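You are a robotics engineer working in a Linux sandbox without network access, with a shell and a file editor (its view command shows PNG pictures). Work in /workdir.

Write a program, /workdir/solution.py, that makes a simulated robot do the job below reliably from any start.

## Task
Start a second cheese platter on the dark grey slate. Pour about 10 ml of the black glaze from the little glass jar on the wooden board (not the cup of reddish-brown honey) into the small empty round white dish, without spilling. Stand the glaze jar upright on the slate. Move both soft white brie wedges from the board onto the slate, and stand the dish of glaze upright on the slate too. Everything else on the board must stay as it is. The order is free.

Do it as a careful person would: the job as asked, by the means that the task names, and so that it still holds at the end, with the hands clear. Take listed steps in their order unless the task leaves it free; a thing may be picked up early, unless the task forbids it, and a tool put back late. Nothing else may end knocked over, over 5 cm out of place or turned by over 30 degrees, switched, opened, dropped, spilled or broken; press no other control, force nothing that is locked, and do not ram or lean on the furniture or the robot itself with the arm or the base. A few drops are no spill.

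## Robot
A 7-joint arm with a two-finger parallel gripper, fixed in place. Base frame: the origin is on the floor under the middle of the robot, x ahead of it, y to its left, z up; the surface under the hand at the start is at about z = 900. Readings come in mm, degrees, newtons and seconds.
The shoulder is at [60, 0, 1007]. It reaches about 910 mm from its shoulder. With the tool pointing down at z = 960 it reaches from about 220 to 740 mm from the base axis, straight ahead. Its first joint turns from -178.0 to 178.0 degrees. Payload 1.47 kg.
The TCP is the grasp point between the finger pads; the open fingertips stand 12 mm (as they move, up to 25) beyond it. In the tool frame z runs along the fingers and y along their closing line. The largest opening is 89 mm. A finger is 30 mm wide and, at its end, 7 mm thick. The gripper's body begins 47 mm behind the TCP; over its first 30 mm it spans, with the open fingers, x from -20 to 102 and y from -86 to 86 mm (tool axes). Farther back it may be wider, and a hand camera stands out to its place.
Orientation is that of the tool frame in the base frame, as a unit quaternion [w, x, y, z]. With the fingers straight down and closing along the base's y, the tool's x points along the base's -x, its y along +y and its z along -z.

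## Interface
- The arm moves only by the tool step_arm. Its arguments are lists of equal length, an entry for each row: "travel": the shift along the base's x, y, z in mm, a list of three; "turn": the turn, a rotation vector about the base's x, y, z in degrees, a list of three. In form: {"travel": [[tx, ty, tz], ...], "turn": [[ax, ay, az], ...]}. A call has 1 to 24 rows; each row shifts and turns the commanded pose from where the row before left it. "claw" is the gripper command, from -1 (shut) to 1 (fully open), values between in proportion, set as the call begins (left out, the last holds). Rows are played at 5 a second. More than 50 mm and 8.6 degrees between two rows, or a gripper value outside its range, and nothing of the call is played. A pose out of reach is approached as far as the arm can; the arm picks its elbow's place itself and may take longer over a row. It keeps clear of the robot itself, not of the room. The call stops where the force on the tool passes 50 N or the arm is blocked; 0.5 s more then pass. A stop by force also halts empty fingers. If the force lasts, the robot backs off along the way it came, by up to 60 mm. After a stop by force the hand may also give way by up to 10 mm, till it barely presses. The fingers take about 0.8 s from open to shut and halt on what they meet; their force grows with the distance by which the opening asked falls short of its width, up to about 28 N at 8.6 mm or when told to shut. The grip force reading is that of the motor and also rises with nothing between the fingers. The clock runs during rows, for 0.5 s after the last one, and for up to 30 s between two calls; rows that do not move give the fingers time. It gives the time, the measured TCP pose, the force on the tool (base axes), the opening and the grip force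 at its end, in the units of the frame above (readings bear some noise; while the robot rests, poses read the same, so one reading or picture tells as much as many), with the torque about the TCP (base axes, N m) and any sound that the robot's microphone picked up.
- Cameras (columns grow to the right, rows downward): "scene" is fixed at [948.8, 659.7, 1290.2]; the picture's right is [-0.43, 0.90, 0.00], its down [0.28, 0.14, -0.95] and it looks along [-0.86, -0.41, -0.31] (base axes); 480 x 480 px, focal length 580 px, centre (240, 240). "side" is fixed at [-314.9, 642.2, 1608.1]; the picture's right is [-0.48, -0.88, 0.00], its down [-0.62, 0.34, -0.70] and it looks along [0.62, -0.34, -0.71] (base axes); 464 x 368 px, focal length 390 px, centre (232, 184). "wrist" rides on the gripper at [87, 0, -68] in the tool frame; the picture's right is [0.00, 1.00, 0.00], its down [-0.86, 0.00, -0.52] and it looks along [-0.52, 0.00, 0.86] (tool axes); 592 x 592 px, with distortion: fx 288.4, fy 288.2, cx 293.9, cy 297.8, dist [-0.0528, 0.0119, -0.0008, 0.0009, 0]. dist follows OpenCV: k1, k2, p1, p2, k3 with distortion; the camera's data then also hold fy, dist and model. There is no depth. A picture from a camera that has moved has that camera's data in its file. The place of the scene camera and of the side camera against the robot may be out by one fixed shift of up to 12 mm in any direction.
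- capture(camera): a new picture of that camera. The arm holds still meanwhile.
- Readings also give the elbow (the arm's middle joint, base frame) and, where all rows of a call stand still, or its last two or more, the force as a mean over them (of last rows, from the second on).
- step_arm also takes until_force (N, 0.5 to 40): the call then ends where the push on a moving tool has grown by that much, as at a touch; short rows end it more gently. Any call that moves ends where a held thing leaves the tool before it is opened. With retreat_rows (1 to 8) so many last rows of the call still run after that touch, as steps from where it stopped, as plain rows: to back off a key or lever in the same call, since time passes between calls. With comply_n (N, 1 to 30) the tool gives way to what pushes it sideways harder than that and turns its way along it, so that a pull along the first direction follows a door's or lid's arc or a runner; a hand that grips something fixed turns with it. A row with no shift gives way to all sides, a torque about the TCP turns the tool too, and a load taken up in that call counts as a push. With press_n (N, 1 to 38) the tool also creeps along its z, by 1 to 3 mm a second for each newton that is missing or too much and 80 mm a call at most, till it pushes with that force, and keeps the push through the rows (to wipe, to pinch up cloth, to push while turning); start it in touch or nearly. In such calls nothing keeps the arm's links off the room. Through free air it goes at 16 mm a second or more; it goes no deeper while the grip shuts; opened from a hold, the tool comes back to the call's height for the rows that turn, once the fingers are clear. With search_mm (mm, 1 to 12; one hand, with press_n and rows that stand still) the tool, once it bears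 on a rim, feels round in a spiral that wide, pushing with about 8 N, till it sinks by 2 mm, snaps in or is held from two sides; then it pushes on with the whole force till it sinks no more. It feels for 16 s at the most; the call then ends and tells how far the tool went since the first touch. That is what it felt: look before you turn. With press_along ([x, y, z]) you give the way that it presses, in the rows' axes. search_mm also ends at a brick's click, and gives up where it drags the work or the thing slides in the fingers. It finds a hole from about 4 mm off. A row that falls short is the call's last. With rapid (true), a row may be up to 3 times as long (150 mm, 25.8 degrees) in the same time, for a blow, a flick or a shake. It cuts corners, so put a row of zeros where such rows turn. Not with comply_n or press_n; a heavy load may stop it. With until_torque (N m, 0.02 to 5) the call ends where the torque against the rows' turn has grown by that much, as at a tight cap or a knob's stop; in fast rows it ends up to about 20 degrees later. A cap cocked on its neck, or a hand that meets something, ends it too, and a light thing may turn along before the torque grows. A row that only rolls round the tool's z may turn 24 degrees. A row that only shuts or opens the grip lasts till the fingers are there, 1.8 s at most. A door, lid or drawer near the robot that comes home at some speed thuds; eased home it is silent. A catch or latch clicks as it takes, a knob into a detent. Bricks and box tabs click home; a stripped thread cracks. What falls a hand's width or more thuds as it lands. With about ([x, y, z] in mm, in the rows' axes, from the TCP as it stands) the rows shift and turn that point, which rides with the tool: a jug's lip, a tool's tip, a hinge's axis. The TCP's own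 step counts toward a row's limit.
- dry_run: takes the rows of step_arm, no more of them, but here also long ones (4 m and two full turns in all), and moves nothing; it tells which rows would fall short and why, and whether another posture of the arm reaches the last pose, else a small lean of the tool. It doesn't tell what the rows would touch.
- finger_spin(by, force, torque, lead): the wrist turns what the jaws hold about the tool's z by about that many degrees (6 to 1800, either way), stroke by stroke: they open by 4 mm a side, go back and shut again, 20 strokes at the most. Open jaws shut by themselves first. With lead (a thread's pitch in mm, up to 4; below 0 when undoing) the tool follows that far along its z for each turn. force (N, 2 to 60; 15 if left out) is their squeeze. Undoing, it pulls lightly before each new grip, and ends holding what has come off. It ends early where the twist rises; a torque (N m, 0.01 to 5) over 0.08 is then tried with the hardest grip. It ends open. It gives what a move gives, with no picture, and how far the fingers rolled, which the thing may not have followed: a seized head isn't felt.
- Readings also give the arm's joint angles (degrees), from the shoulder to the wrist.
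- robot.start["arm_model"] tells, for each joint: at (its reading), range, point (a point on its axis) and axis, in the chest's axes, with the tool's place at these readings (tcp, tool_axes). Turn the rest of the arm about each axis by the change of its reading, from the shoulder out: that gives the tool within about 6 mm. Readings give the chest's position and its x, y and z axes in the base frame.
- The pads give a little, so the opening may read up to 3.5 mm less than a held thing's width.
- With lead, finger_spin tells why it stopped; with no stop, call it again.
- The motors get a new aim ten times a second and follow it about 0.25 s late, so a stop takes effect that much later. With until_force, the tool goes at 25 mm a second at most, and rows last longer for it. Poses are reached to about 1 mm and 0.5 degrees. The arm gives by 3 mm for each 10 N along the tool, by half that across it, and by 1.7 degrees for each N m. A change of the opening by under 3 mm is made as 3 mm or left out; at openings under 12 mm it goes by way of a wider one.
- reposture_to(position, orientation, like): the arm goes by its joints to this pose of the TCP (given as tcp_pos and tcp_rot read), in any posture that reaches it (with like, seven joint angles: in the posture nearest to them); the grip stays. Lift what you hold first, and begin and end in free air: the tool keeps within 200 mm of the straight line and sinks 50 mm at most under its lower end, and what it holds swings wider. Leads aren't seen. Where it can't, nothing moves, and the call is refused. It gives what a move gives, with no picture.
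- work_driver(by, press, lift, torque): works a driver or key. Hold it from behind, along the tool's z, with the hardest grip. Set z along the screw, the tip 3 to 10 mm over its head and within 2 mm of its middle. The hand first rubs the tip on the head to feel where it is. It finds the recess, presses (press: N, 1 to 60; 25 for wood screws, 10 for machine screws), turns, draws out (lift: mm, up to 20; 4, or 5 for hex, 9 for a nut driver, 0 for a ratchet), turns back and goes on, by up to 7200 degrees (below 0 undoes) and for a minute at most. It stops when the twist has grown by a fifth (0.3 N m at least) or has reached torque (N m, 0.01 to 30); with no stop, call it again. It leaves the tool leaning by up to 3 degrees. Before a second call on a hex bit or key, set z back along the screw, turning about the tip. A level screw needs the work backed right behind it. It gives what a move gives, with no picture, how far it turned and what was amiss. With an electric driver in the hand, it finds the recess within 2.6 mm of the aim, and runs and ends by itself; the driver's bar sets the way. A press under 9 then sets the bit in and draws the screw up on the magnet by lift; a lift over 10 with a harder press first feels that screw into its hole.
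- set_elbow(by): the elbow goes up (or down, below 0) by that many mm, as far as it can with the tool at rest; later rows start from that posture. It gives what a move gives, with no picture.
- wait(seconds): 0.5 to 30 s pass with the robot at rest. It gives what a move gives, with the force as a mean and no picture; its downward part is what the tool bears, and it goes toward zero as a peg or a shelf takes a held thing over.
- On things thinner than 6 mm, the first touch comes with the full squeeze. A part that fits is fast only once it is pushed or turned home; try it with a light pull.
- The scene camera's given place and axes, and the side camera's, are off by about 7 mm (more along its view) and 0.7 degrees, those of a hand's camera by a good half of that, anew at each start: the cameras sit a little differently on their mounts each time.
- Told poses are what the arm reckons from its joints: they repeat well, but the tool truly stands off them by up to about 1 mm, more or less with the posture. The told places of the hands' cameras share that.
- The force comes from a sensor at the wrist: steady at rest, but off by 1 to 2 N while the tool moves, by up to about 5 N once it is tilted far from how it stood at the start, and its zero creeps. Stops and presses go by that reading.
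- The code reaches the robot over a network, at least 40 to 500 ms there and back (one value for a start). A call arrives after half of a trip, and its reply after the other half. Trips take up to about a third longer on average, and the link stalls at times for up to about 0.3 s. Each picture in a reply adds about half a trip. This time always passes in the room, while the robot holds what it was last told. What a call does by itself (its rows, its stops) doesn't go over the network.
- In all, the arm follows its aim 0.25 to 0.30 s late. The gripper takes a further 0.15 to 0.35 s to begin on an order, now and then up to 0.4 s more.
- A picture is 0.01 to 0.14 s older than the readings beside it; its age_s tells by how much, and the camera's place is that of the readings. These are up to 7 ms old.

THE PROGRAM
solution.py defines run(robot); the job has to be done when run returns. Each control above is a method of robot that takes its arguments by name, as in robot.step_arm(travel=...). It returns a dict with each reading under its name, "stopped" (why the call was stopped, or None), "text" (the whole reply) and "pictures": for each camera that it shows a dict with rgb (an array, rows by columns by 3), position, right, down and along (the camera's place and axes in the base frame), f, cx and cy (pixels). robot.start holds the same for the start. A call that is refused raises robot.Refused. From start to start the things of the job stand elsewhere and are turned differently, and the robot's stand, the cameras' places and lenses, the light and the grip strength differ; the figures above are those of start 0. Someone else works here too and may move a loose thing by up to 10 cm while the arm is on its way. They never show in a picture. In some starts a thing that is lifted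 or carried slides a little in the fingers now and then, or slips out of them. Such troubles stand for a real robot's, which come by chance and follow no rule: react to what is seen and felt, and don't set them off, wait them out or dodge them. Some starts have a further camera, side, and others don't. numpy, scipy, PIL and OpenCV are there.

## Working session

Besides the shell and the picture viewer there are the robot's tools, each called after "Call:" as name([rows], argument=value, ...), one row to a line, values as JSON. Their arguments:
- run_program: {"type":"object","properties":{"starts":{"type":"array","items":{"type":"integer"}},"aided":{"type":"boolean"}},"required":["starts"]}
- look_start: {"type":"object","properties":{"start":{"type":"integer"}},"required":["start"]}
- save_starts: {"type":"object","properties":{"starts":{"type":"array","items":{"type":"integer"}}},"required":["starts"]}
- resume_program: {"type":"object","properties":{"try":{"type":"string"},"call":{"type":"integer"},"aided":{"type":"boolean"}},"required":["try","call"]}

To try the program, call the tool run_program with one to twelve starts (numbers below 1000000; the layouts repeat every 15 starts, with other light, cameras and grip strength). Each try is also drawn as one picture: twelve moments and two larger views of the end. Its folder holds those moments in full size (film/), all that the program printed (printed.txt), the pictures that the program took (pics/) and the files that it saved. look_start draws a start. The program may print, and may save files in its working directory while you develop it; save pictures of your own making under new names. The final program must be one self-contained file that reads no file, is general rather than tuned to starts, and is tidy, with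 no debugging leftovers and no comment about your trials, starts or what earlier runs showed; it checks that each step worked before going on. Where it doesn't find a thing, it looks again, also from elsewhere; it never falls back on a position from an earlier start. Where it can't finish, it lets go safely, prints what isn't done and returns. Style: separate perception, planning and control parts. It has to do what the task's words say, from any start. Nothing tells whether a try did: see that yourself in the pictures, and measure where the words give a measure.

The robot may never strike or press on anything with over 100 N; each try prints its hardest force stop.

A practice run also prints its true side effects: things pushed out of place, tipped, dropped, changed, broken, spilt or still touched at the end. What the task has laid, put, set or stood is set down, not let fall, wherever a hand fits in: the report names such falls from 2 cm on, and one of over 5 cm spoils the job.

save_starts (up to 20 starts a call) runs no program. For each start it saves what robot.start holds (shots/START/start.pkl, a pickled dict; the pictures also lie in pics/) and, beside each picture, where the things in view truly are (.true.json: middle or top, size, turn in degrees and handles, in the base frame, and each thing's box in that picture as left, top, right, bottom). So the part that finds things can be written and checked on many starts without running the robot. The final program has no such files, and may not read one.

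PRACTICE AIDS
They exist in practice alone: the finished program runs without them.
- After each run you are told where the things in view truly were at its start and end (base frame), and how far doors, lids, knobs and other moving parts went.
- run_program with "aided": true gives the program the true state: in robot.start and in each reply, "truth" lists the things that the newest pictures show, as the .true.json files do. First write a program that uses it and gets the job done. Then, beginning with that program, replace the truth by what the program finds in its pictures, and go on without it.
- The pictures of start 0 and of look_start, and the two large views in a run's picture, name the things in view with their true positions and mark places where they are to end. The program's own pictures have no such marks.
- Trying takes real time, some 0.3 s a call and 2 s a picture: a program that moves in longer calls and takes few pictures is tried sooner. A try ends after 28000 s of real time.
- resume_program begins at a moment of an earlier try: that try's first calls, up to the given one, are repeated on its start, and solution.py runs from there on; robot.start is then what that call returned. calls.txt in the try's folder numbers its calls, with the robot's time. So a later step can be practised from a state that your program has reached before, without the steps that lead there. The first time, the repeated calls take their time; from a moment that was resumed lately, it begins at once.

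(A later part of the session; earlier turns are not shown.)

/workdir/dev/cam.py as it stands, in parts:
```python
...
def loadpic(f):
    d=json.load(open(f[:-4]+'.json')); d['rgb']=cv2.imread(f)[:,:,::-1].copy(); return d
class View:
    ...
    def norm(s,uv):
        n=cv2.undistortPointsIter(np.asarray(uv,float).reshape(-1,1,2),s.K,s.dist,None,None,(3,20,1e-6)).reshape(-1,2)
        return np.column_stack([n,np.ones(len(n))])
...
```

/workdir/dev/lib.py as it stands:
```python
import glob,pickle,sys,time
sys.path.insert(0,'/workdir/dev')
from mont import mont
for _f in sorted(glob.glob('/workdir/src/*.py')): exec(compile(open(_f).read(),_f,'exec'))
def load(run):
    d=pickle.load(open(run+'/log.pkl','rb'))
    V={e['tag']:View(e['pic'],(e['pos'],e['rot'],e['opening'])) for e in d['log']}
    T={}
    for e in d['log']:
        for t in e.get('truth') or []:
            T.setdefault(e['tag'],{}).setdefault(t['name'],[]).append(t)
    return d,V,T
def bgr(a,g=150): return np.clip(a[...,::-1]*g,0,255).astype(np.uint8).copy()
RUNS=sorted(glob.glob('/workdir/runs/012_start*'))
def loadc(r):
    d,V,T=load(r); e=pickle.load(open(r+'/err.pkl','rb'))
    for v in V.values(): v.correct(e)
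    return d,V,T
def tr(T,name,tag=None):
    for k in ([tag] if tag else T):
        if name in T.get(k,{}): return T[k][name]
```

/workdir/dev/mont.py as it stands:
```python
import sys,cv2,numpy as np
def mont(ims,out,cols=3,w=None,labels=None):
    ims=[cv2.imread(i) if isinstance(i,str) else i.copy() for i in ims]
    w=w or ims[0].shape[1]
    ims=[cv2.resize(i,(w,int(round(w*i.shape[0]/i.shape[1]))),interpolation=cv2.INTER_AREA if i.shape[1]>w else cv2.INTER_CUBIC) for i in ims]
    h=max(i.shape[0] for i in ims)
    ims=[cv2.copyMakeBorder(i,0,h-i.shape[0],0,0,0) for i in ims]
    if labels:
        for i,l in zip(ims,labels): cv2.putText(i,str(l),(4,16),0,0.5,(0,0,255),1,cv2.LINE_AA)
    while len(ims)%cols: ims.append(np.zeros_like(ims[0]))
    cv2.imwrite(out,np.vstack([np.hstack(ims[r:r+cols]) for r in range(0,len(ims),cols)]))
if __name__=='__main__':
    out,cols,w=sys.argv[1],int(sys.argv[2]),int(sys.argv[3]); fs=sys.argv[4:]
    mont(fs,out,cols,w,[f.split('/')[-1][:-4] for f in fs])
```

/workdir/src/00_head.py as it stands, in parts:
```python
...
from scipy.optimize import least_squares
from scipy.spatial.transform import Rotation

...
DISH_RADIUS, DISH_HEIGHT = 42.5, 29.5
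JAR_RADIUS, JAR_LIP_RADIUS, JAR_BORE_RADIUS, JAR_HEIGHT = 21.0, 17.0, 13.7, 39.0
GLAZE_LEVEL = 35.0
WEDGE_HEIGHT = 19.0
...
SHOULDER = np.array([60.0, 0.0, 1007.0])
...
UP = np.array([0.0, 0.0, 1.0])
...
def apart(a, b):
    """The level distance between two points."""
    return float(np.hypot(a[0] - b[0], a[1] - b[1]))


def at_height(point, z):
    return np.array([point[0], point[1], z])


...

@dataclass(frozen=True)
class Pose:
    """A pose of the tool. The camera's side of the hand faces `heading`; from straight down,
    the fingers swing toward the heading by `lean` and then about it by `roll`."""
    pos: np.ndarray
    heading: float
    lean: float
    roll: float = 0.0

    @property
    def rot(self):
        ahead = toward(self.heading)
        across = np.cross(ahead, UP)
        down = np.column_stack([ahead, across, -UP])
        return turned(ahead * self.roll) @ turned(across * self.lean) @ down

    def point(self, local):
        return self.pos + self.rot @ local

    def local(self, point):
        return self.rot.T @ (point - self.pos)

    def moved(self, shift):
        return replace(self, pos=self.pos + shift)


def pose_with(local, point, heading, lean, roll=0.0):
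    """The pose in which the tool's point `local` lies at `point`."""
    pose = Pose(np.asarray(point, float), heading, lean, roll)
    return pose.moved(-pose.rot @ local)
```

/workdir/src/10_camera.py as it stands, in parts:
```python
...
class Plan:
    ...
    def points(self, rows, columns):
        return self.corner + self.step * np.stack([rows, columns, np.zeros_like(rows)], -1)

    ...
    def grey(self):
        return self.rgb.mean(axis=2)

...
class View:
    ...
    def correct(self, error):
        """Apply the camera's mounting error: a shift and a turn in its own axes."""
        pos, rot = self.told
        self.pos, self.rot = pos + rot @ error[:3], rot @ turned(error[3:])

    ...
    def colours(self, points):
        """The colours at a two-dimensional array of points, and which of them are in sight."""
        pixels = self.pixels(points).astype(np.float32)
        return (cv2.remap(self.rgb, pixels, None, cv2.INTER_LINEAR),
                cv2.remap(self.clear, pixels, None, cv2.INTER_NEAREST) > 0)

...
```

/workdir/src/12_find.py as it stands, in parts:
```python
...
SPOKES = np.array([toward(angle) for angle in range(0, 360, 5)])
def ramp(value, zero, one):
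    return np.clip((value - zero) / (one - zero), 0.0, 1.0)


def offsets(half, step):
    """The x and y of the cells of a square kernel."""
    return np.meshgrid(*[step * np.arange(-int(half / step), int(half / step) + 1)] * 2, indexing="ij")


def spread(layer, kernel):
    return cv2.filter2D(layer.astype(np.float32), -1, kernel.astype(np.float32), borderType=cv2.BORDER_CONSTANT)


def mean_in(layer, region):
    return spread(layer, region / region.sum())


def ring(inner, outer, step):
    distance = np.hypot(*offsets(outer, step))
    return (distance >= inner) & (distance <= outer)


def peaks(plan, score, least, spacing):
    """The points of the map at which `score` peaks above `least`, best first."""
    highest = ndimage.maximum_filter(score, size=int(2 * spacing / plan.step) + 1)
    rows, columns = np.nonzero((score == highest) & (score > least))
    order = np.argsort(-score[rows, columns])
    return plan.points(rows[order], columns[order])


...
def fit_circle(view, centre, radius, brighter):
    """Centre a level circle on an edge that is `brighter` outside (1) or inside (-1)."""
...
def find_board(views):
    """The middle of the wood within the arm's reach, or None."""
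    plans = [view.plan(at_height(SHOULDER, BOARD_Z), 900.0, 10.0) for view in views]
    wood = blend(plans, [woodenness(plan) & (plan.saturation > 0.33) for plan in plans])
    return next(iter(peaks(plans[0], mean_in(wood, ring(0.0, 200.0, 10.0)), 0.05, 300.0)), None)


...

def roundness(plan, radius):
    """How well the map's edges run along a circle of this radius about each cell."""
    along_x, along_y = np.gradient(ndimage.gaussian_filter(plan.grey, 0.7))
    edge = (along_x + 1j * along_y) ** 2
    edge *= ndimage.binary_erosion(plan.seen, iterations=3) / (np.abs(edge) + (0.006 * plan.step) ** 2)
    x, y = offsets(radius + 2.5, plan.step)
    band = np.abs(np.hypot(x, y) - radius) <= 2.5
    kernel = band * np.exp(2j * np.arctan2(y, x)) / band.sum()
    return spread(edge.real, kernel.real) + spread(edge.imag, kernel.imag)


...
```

View /workdir/tmp/a.png

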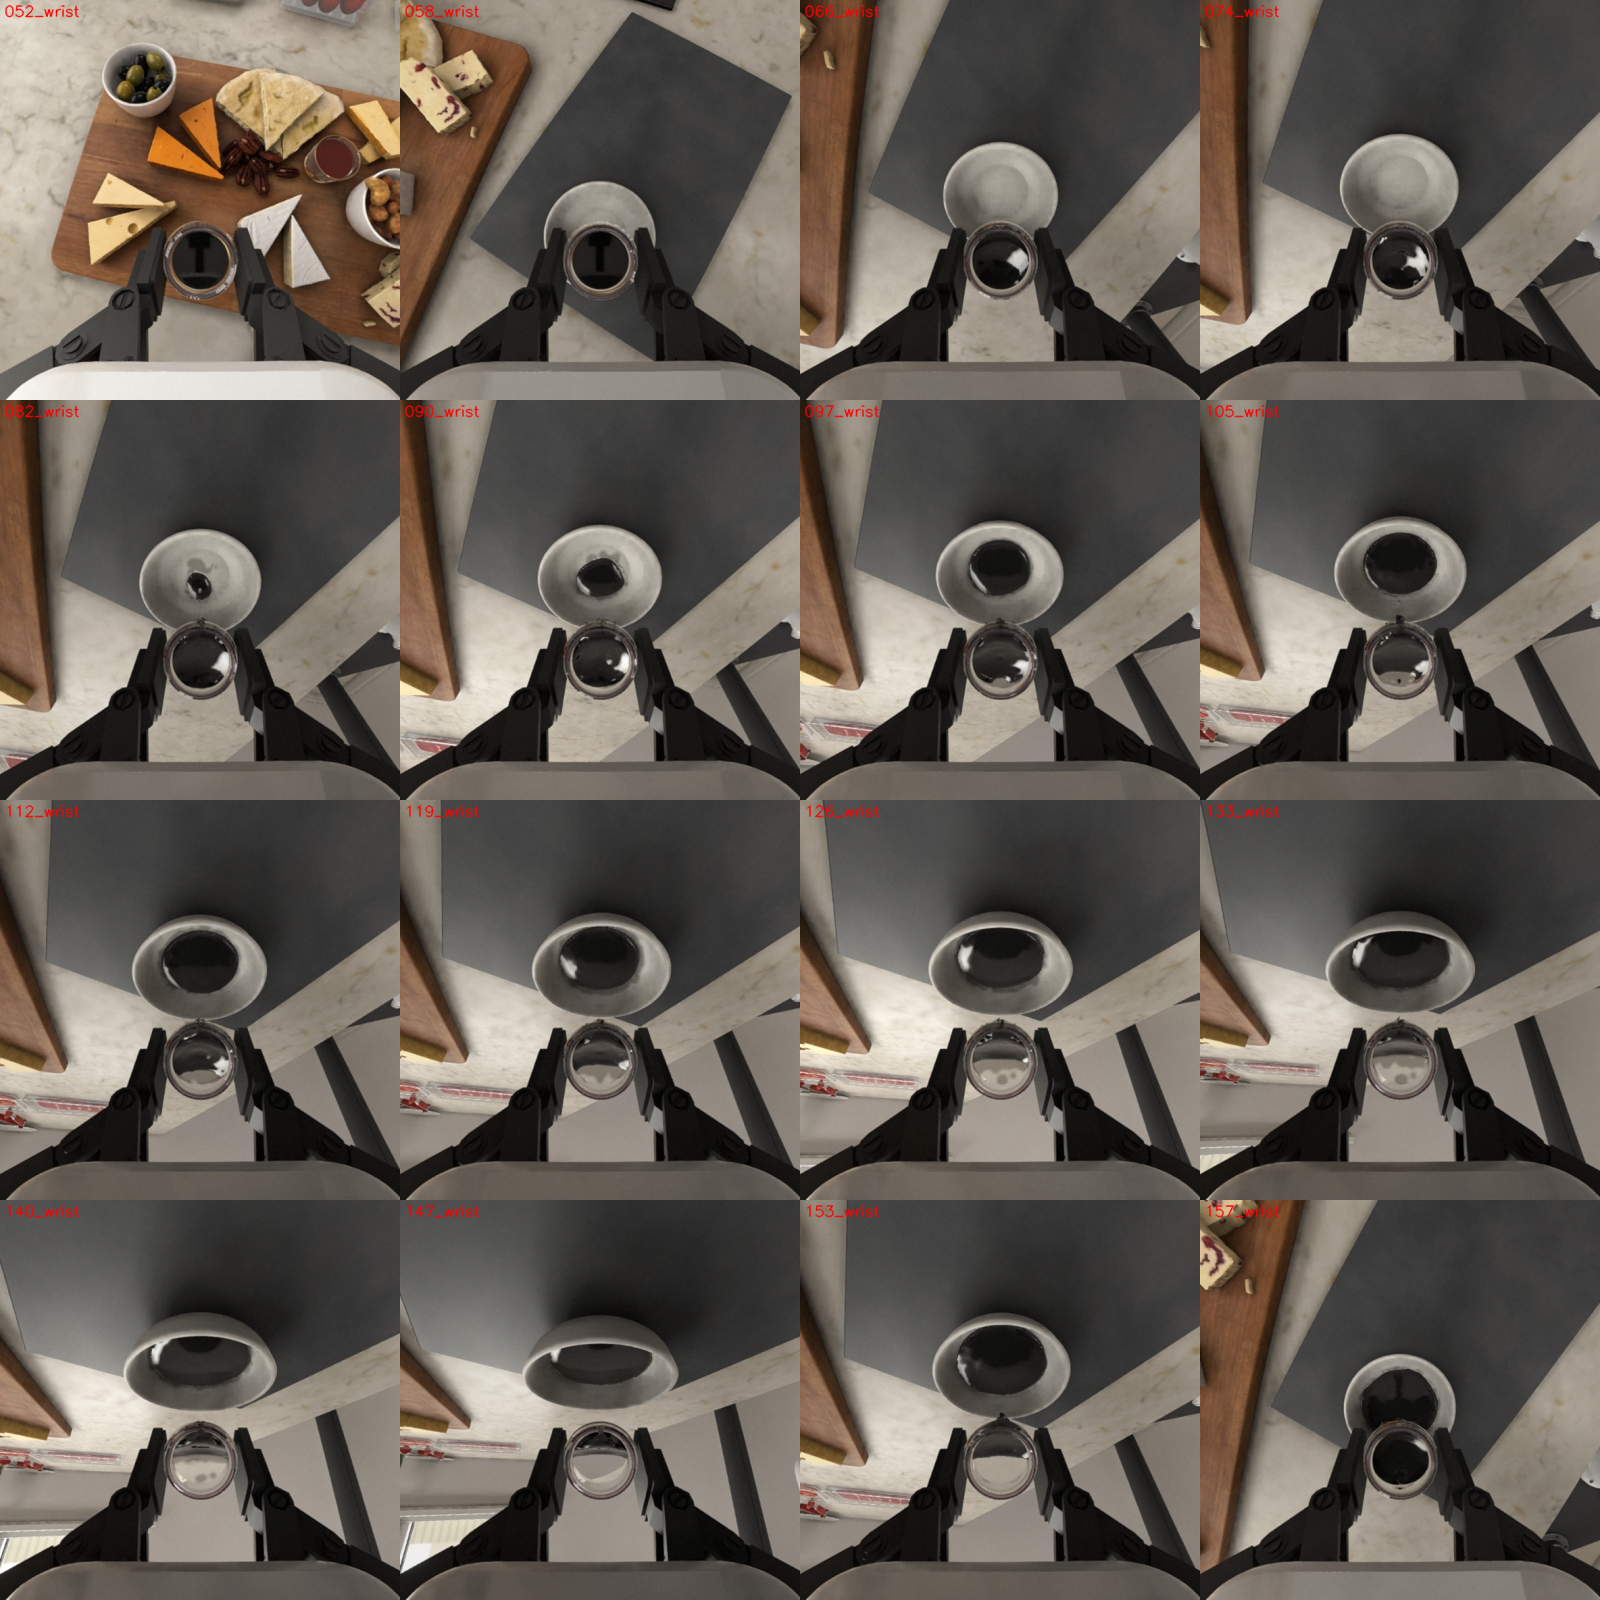

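```bash
cd /workdir; head -12 runs/012_start15/calls.txt | cut -c1-150; cat runs/012_start15/printed.txt | cut -c1-150 | head -12
python - <<'E'
s=open('/workdir/src/12_find.py').read()
i=s.index('def roundness')
s=s[:i]+'''@dataclass(frozen=True)
class Thing:
    """A thing where it stands: the middle of its foot, its outline there, and its height."""
    foot: np.ndarray
    outline: np.ndarray
    height: float

    def shift_to(self, other):
        """How far the outline has moved, at the most."""
        return float(distance.cdist(self.outline[:, :2], other.outline[:, :2]).min(axis=1).max())


def round_thing(middle, ground, radius, height):
    foot = at_height(middle, ground)
    return Thing(foot, foot + radius * SPOKES, height)


def roundness(plan, radius):
    """How well the map's edges run along a circle of this radius about each cell."""
    along_x, along_y = np.gradient(ndimage.gaussian_filter(plan.grey, 0.7))
    edge = (along_x + 1j * along_y) ** 2
    edge *= ndimage.binary_erosion(plan.seen, iterations=3) / (np.abs(edge) + (0.006 * plan.step) ** 2)
    x, y = offsets(radius + 2.5, plan.step)
    band = np.abs(np.hypot(x, y) - radius) <= 2.5
    kernel = band * np.exp(2j * np.arctan2(y, x)) / band.sum()
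    return spread(edge.real, kernel.real) + spread(edge.imag, kernel.imag)


def find_dishes(view, near, within):
    """Round white dishes with bare walls that stand at the height of `near`, best first."""
    plan = view.plan(near + DISH_HEIGHT * UP, within + 50.0, 2.0 if within > 150.0 else 1.0)
    white = ramp(plan.grey, 0.5, 0.65) * ramp(plan.saturation, 0.2, 0.12) * plan.seen
    wall = ring(33.0, 40.0, plan.step)
    score = roundness(plan, DISH_RADIUS - 0.5) * (mean_in(white, wall) > 0.8 * mean_in(plan.seen, wall))
    fits = [fit_circle(view, guess, DISH_RADIUS, -1) for guess in peaks(plan, score, 0.25, 40.0)]
    return [round_thing(rim, near[2], DISH_RADIUS, DISH_HEIGHT) for rim, agreement in fits
            if agreement > 0.4 and apart(rim, near) < within]


def pool_radius(view, dish):
    """The radius of the pool of glaze in the dish."""
    plan = view.plan(dish.foot + POOL_LEVEL * UP, 40.0, 0.5)
    at_rim = plan.grid + (view.pos - plan.grid) * (DISH_HEIGHT - POOL_LEVEL) / (view.pos[2] - plan.corner[2])
    inside = ring(0.0, 38.0, 0.5, 40.0) & (np.linalg.norm((at_rim - dish.foot)[..., :2], axis=2) < DISH_RADIUS - 4.0)
    dark = ndimage.binary_opening(inside & (plan.grey < 0.45 * np.percentile(plan.grey[inside], 90)), iterations=2)
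    patches, _ = ndimage.label(dark)
    dark = np.isin(patches, patches[dark & ring(0.0, 20.0, 0.5, 40.0)])
    if not dark.any():
        return 0.0
    widths = np.ptp(plan.grid[dark] @ SPOKES[:36].T, axis=0)
    return float(np.percentile(widths, 75)) / 2


def find_jars(view, near, within):
    """Glass jars with black contents that stand at the height of `near`, best first."""
    plan = view.plan(near + GLAZE_LEVEL * UP, within + 20.0, 2.0 if within > 150.0 else 1.0)
    disc, glass = ring(0.0, 11.0, plan.step), ring(14.0, 17.5, plan.step)
    black = mean_in(ramp(plan.grey, 0.5, 0.35) * ramp(plan.rgb[..., 0] - plan.rgb[..., 2], 0.07, 0.03) * plan.seen, disc)
    colourless = mean_in(ramp(np.ptp(plan.rgb, axis=2), 0.15, 0.08) * plan.seen, glass)
    contrast = 1 - mean_in(plan.grey, disc) / (mean_in(plan.grey, glass) + 0.01)
    around = mean_in(plan.grey, ring(24.0, 30.0, plan.step))
    score = black ** 2 * colourless * ramp(contrast, 0.0, 0.35) * ramp(around, 0.2, 0.3)
    fits = [fit_circle(view, guess, JAR_BORE_RADIUS, 1) for guess in peaks(plan, score, 0.25, 20.0)[:20]]
    return [round_thing(middle, near[2], JAR_RADIUS, JAR_HEIGHT) for middle, agreement in fits
            if agreement > 0.6 and apart(middle, near) < within]


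@dataclass(frozen=True)
class Wedge(Thing):
    """Its `corners` are those of the triangle round it, the tip first."""
    corners: np.ndarray


def wedge_from(points, ground):
    """The wedge that these points of a top face make, or None where the shape is another."""
    hull = cv2.convexHull(points[:, :2].astype(np.float32))
    area, corners = cv2.minEnclosingTriangle(hull)
    corners = np.array([at_height(corner, ground) for corner in corners[:, 0]])
    facing = np.linalg.norm(np.roll(corners, 1, axis=0) - np.roll(corners, 2, axis=0), axis=1)
    if not (cv2.contourArea(hull) > 0.85 * area and 25.0 < facing.min() < 55.0 and 55.0 < np.median(facing) and facing.max() < 100.0):
        return None
    rim = np.array([at_height(point, ground) for point in hull[:, 0]])
    outline = np.vstack([np.linspace(a, b, int(apart(a, b)) + 1, endpoint=False) for a, b in zip(rim, np.roll(rim, -1, axis=0))])
    return Wedge(at_height(points.mean(axis=0), ground), outline, WEDGE_HEIGHT, corners[np.argsort(facing)])


def find_wedges(view, near, within):
    """Wedges with a white top that lie at the height of `near`, nearest first."""
    plan = view.plan(near + WEDGE_HEIGHT * UP, within + 50.0, 1.0 if within > 150.0 else 0.5)
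    red, _, blue = np.moveaxis(ndimage.gaussian_filter(plan.rgb, (0.7, 0.7, 0)), -1, 0)
    whole, grid = ndimage.binary_erosion(plan.seen, iterations=3), plan.grid
    wedges = []
    for level in (0.85, 1.0, 1.1, 1.2, 0.7):
        white = ndimage.binary_closing((blue > level) & (blue > 0.93 * red) & plan.seen, iterations=2)
        cores, count = ndimage.label(ndimage.distance_transform_edt(white, plan.step) > 3.5)
        for core in 1 + np.nonzero(np.abs(np.bincount(cores.ravel())[1:] * plan.step ** 2 - 900.0) < 550.0)[0]:
            top = white & (ndimage.distance_transform_edt(cores != core, plan.step) < 5.5)
            wedge = wedge_from(grid[top], near[2]) if whole[top].all() else None
            if wedge and all(apart(wedge.foot, other.foot) > 15.0 for other in wedges):
                wedges.append(wedge)
    return sorted((wedge for wedge in wedges if apart(wedge.foot, near) < within), key=lambda wedge: apart(wedge.foot, near))
'''
s=s.replace('''def ring(inner, outer, step):
    distance = np.hypot(*offsets(outer, step))
    return (distance >= inner) & (distance <= outer)''','''def ring(inner, outer, step, half=None):
    radius = np.hypot(*offsets(half or outer, step))
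    return (radius >= inner) & (radius <= outer)''')
open('/workdir/src/12_find.py','w').write(s)
s=open('/workdir/src/00_head.py').read()
s=s.replace("from scipy.spatial.transform","from scipy.spatial import distance\nfrom scipy.spatial.transform").replace("GLAZE_LEVEL = 35.0","GLAZE_LEVEL, POOL_LEVEL = 35.0, 10.0  # above the foot of the jar and of the dish")
open('/workdir/src/00_head.py','w').write(s)
E
cd dev; cat > t5.py <<'E'
from lib import *
from cam import loadpic
np.set_printoptions(precision=1,suppress=True)
def er(L,ts): return [ round(min(apart(p.foot,t['centre']) for t in ts),1) for p in L]
for r in RUNS:
    d,V,T=loadc(r); b=find_board([V[k] for k in ('o0','o1','o2')])
    t0=time.time()
    print(r[-7:],'dish',{k:er(find_dishes(V[k],at_height(SHOULDER,900),850),tr(T,'dip dish','d')+tr(T,'dip dish')) for k in ('o0','o1','o2','d','c1')},round(time.time()-t0,1)); t0=time.time()
    print('   jar',{k:er(find_jars(V[k],b,300),tr(T,'small glaze jar','j')) for k in ('o1','c0','c1','c2','c3','w0','j')},round(time.time()-t0,1)); t0=time.time()
    print('   wedge',{k:er(find_wedges(V[k],b,300),tr(T,'brie wedge','w0')) for k in ('o1','c0','c1','c2','c3','w0','j')},round(time.time()-t0,1))
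e=np.load('/workdir/tmp/x9.npy'); out=[]
for f in sorted(glob.glob('/workdir/runs/005_start9/pics/*wrist.png'))[10:]:
    v=View(loadpic(f)); v.correct(e)
    if not out: D=find_dishes(View(loadpic('/workdir/runs/005_start9/pics/029_wrist.png')),np.array([372,315,909.]),300); print(D[0].foot)
    d=find_dishes(v,D[0].foot,20)
    out.append((f[-13:-10],round(pool_radius(v,(d or D)[0]),1), round(apart(d[0].foot,D[0].foot),1) if d else None))
print(out)
E
python t5.py
```

```text
1 2.4 s reposture_to
2 2.5 s capture
3 5.1 s step_arm
4 5.1 s capture
5 7.9 s step_arm
6 8.0 s capture
7 12.4 s step_arm
8 12.4 s capture
9 15.8 s step_arm
10 15.9 s capture
11 19.3 s step_arm
12 19.3 s capture
o0 [ 0.7 -0.6 -0.3] [-0.2  0.1 -0.1] 0 30.0 79 [18.9, -37.5, 0.2, 118.2, 0.4, 69.2, -0.4]
o1 [-1.1  0.6  0.8] [0.1 0.  0. ] 0 30.0 79 [35.7, -38.4, 11.0, 117.5, 11.4, 70.7, -9.2]
o2 [-0.3  0.2  0.3] [0.2 0.3 0.3] 0 30.0 79 [55.4, -42.0, 21.4, 116.7, 24.0, 74.5, -19.4]
c0 [-0.2  0.5 -0.3] [ 0.2 -0.1  0.2] 60 20.0 77 [40.4, 10.9, 2.2, 86.2, 18.5, 75.6, -70.0]
c1 [-0.5 -0.4  0.5] [ 0.  -0.1 -0. ] 0 50.0 57 [36.1, -17.3, 21.4, 141.8, 27.6, 4.9, -21.3]
c2 [-0.8  0.4 -0.1] [ 0.1 -0.3  0.2] -60 20.0 76 [-57.9, -24.5, 108.7, 85.9, 7.2, 74.3, 54.4]
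c3 [-0.3  0.1  0.4] [ 0.2 -0.1  0.1] 0 25.0 160 [-65.5, -8.9, 117.1, 109.9, 12.2, 41.7, -8.0]
w0 [-0.2  0.3 -0.1] [ 0.2 -0.2  0. ] 0 30.0 177 [-69.5, -12.6, 120.0, 115.2, 20.9, 29.8, -14.3]
j [-0.4  0.6  0.5] [ 0.3  0.  -0.1] 0 30.0 169 [-66.1, -13.3, 125.1, 111.7, 19.7, 31.8, -13.3]
d [-0.4  0.7  0.4] [0.3 0.3 0.3] 0 30.0 87 [-48.4, 19.4, 142.8, 135.3, -23.2, 32.2, 17.3]
s [-0.5  0.3  0.2] [0. 0. 0.] -52 30.0 10 [-83.0, 56.0, 167.7, 141.2, -40.3, 96.2, 92.5]
start15 dish {'o0': [], 'o1': [1.0], 'o2': [0.7], 'd': [0.4], 'c1': []} 1.7
   jar {'o1': [], 'c0': [1.3], 'c1': [3.6], 'c2': [1.1], 'c3': [1.0], 'w0': [], 'j': [1.0]} 0.4
   wedge {'o1': [1.1, 1.5], 'c0': [0.8, 1.4], 'c1': [1.3, 1.6], 'c2': [0.5, 1.6], 'c3': [0.6, 1.2], 'w0': [0.9, 1.3], 'j': [1.6]} 2.2
start16 dish {'o0': [], 'o1': [1.5], 'o2': [2.1], 'd': [2.2], 'c1': []} 1.8
   jar {'o1': [], 'c0': [2.1, 2.0], 'c1': [4.5], 'c2': [1.4], 'c3': [1.1], 'w0': [1.0], 'j': [1.7]} 0.5
   wedge {'o1': [2.5, 2.7], 'c0': [1.9, 2.4], 'c1': [1.9, 2.3], 'c2': [1.2, 2.1], 'c3': [1.3, 2.1], 'w0': [1.2, 2.0], 'j': [2.5]} 2.2
start17 dish {'o0': [], 'o1': [], 'o2': [1.0], 'd': [1.0], 'c1': []} 1.7
   jar {'o1': [], 'c0': [2.1], 'c1': [4.5], 'c2': [2.3], 'c3': [2.9], 'w0': [6.8], 'j': [1.3]} 0.4
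   wedge {'o1': [1.7, 1.6], 'c0': [1.1, 1.1], 'c1': [1.4, 1.5], 'c2': [1.3, 1.1], 'c3': [1.1, 0.7], 'w0': [1.4, 0.8], 'j': [0.8]} 2.2
start22 dish {'o0': [], 'o1': [1.2], 'o2': [1.0], 'd': [1.0], 'c1': []} 1.7
   jar {'o1': [], 'c0': [1.0], 'c1': [0.5], 'c2': [1.2], 'c3': [], 'w0': [0.6], 'j': [0.5]} 0.4
   wedge {'o1': [0.2, 0.6], 'c0': [0.8, 0.6], 'c1': [0.1, 0.6], 'c2': [0.9, 0.7], 'c3': [0.8, 0.6], 'w0': [0.8, 0.6], 'j': [1.1]} 2.2
start25 dish {'o0': [], 'o1': [0.5], 'o2': [0.2], 'd': [0.3], 'c1': []} 1.8
   jar {'o1': [], 'c0': [0.3], 'c1': [0.7], 'c2': [0.5], 'c3': [0.5], 'w0': [0.3], 'j': [0.1]} 0.4
   wedge {'o1': [0.7, 1.2], 'c0': [0.2, 0.9], 'c1': [0.4, 0.7], 'c2': [0.6, 1.1], 'c3': [0.5, 0.9], 'w0': [0.4, 0.6], 'j': [1.2]} 2.1
start26 dish {'o0': [], 'o1': [1.3], 'o2': [1.0], 'd': [0.4], 'c1': [404.5]} 1.9
   jar {'o1': [2.5], 'c0': [2.2], 'c1': [4.8], 'c2': [1.9], 'c3': [2.5], 'w0': [1.2], 'j': [0.8]} 0.4
   wedge {'o1': [2.5, 3.0], 'c0': [1.8, 2.4], 'c1': [2.7, 2.6], 'c2': [1.4, 2.2], 'c3': [1.4, 2.0], 'w0': [1.4, 1.5], 'j': [2.2]} 2.4
start28 dish {'o0': [1.2], 'o1': [0.6], 'o2': [1.7], 'd': [0.8], 'c1': [341.3]} 1.8
   jar {'o1': [1.7], 'c0': [1.9], 'c1': [3.9], 'c2': [1.8], 'c3': [2.0], 'w0': [], 'j': [0.9]} 0.4
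   wedge {'o1': [1.8, 2.3], 'c0': [1.0, 1.2], 'c1': [2.0, 1.9], 'c2': [1.0, 1.2], 'c3': [0.8, 1.4], 'w0': [0.6, 1.0], 'j': [1.3, 2.4]} 2.2
start29 dish {'o0': [], 'o1': [1.3], 'o2': [1.1], 'd': [0.6], 'c1': []} 1.8
   jar {'o1': [], 'c0': [0.3], 'c1': [1.8], 'c2': [0.9], 'c3': [1.3, 1.2], 'w0': [1.5], 'j': [0.9]} 0.5
   wedge {'o1': [0.2, 0.9], 'c0': [0.4, 1.1], 'c1': [0.3, 1.1, 194.7], 'c2': [1.2, 1.3], 'c3': [0.5, 1.2], 'w0': [0.5, 1.4], 'j': [0.3]} 2.0
[371.9 313.5 909. ]
[('057', 25.3, None), ('058', 25.4, None), ('062', 23.4, None), ('066', 0.0, None), ('070', 0.0, None), ('074', 0.0, None), ('078', 0.0, None), ('082', 12.3, None), ('086', 17.8, 1.0), ('090', 20.3, 1.2), ('094', 24.2, 1.1), ('097', 25.1, 1.0), ('101', 23.3, 1.1), ('105', 30.9, None), ('108', 27.7, None), ('112', 30.9, None), ('116', 32.1, None), ('119', 31.8, None), ('123', 32.2, None), ('126', 32.1, None), ('130', 31.0, None), ('133', 24.0, None), ('137', 16.2, None), ('140', 11.6, None), ('144', 9.1, None), ('147', 5.7, None), ('151', 0.0, None), ('153', 31.9, None), ('155', 33.5, None), ('157', 34.1, None), ('159', 37.1, None)]
```

```bash
cd /workdir/dev; cat > t6.py <<'E'
from lib import *
from cam import loadpic
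e=np.load('/workdir/tmp/x9.npy'); ims=[]; lab=[]
F=sorted(glob.glob('/workdir/runs/005_start9/pics/*wrist.png'))[16:34]
foot=np.array([371.9,313.5,909.])
for f,t in zip(F,range(40,100,2)):
    v=View(loadpic(f)); v.correct(e)
    p=v.plan(foot+10*UP,50,0.4); im=bgr(p.rgb,220)
    for r in (20,25,30): cv2.circle(im,(125,125),int(r/0.4),(0,255,0),1)
    ims.append(im); lab.append(f'{f[-13:-10]} {t}')
mont(ims,'/workdir/tmp/a.png',6,260,lab)
E
python t6.py; grep -E '^[0-9]+ ' ../runs/005_start9/printed.txt | head -8 | cut -c1-100
```

```text
15 70.8 ([356.0, 322.0, 975.0], -128.0, 15, None, None)
30 78.1 ([354.0, 323.0, 979.0], -126.0, 30, None, None)
36 84.4 ([353.0, 324.0, 979.0], -126.0, 36, None, None)
38 90.6 ([353.0, 323.0, 980.0], -125.0, 38, None, None)
40 96.7 ([353.0, 324.0, 980.0], -125.0, 40, None, None)
42 102.6 ([352.0, 324.0, 980.0], -124.0, 42, None, None)
44 108.7 ([353.0, 324.0, 980.0], -124.0, 44, None, None)
46 114.7 ([353.0, 324.0, 981.0], -124.0, 46, None, None)
```

View /workdir/tmp/a.png

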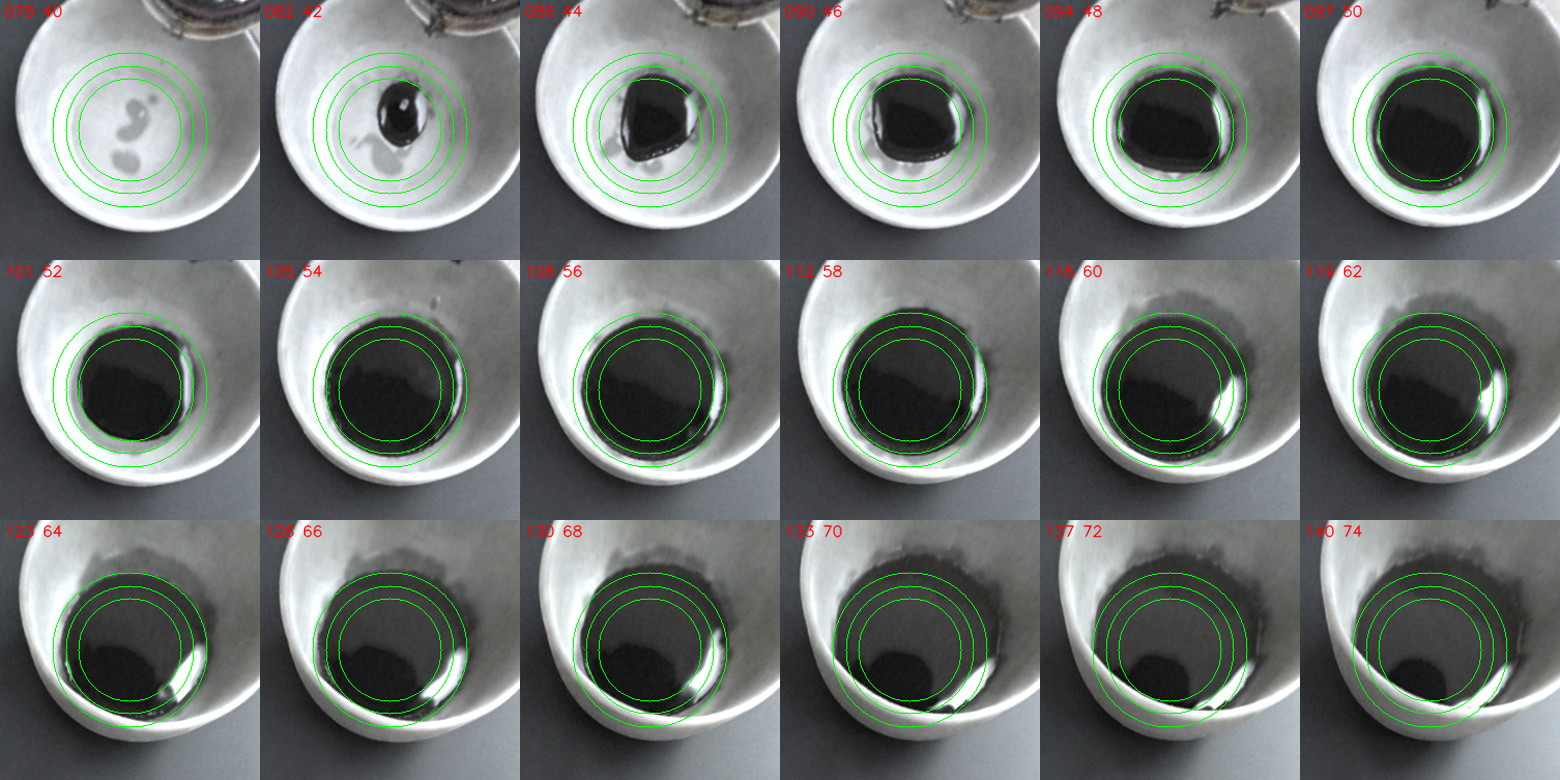

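```bash
cd /workdir; python - <<'E'
s=open('/workdir/src/12_find.py').read()
i=s.index('def pool_radius'); j=s.index('def find_jars')
s=s[:i]+'''def pool_radius(view, dish):
    """The radius of the pool of glaze in the dish; 0 where it is empty."""
    middle, radii = dish.foot + POOL_LEVEL * UP, np.arange(0.0, 37.0, 0.25)
    points = middle + SPOKES[:, None] * radii[:, None]
    at_rim = points + (view.pos - points) * (DISH_HEIGHT - POOL_LEVEL) / (view.pos[2] - middle[2])
    inside = np.linalg.norm((at_rim - middle)[..., :2], axis=2) < DISH_RADIUS - 3.0
    grey = view.colours(points)[0].mean(axis=2)
    grey /= np.percentile(grey[inside], 95)
    dark = inside & (grey < 0.33)
    area = np.sum(dark * radii) * 0.25 * 2 * np.pi / len(SPOKES)
    if area < 900.0:
        return float(np.sqrt(area / np.pi))
    slope = ndimage.gaussian_filter1d(np.log(grey + 0.1), 2.5, axis=1, order=1) * inside * np.roll(dark, 6, axis=1)
    edged = slope.max(axis=1) > 0.03
    edges = SPOKES[edged, :2] * radii[slope.argmax(axis=1)[edged], None]
    fit = least_squares(lambda circle: np.linalg.norm(edges - circle[:2], axis=1) - circle[2],
                        [0.0, 0.0, np.sqrt(area / np.pi)], loss="cauchy", f_scale=0.8)
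    return float(fit.x[2])


'''+s[j:]
s=s.replace("white = ramp(plan.grey, 0.5, 0.65) * ramp(plan.saturation, 0.2, 0.12) * plan.seen","white = ramp(plan.grey, 0.3, 0.45) * ramp(plan.saturation, 0.22, 0.14) * plan.seen")
s=s.replace('''def ring(inner, outer, step, half=None):
    radius = np.hypot(*offsets(half or outer, step))''','''def ring(inner, outer, step):
    radius = np.hypot(*offsets(outer, step))''')
open('/workdir/src/12_find.py','w').write(s)
E
cd dev; python t5.py | grep -v -E "jar|wedge"
```

```text
start15 dish {'o0': [], 'o1': [1.0], 'o2': [0.7], 'd': [0.4], 'c1': []} 2.0
start16 dish {'o0': [], 'o1': [1.5], 'o2': [2.1], 'd': [2.2], 'c1': []} 1.6
start17 dish {'o0': [], 'o1': [], 'o2': [1.0], 'd': [1.0], 'c1': []} 1.7
start22 dish {'o0': [], 'o1': [1.2], 'o2': [1.0], 'd': [1.0], 'c1': []} 1.8
start25 dish {'o0': [], 'o1': [0.5], 'o2': [0.2], 'd': [0.3], 'c1': []} 1.8
start26 dish {'o0': [], 'o1': [1.3], 'o2': [1.0, 408.4], 'd': [0.4], 'c1': [404.5]} 1.8
start28 dish {'o0': [1.2], 'o1': [0.6, 330.1], 'o2': [1.7], 'd': [0.8], 'c1': [341.3]} 1.7
start29 dish {'o0': [], 'o1': [1.3], 'o2': [1.1], 'd': [0.6], 'c1': []} 1.8
[371.9 313.5 909. ]
[('057', 23.6, None), ('058', 23.6, None), ('062', 14.7, None), ('066', 4.2, 1.0), ('070', 0.0, 1.1), ('074', 0.0, 1.2), ('078', 0.0, 1.1), ('082', 9.5, 1.0), ('086', 14.7, 1.0), ('090', 16.9, 1.2), ('094', 19.8, 1.1), ('097', 23.5, 1.0), ('101', 22.1, 1.2), ('105', 26.7, 1.3), ('108', 27.2, 1.2), ('112', 28.0, 1.4), ('116', 27.8, 1.7), ('119', 28.2, 1.4), ('123', 27.3, 1.8), ('126', 28.3, 1.4), ('130', 28.1, 1.8), ('133', 12.3, 2.1), ('137', 10.2, 1.8), ('140', 8.1, 2.0), ('144', 5.6, 2.1), ('147', 3.9, None), ('151', 0.7, None), ('153', 31.6, 1.4), ('155', 31.5, 1.1), ('157', 32.1, None), ('159', 31.5, None)]
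```

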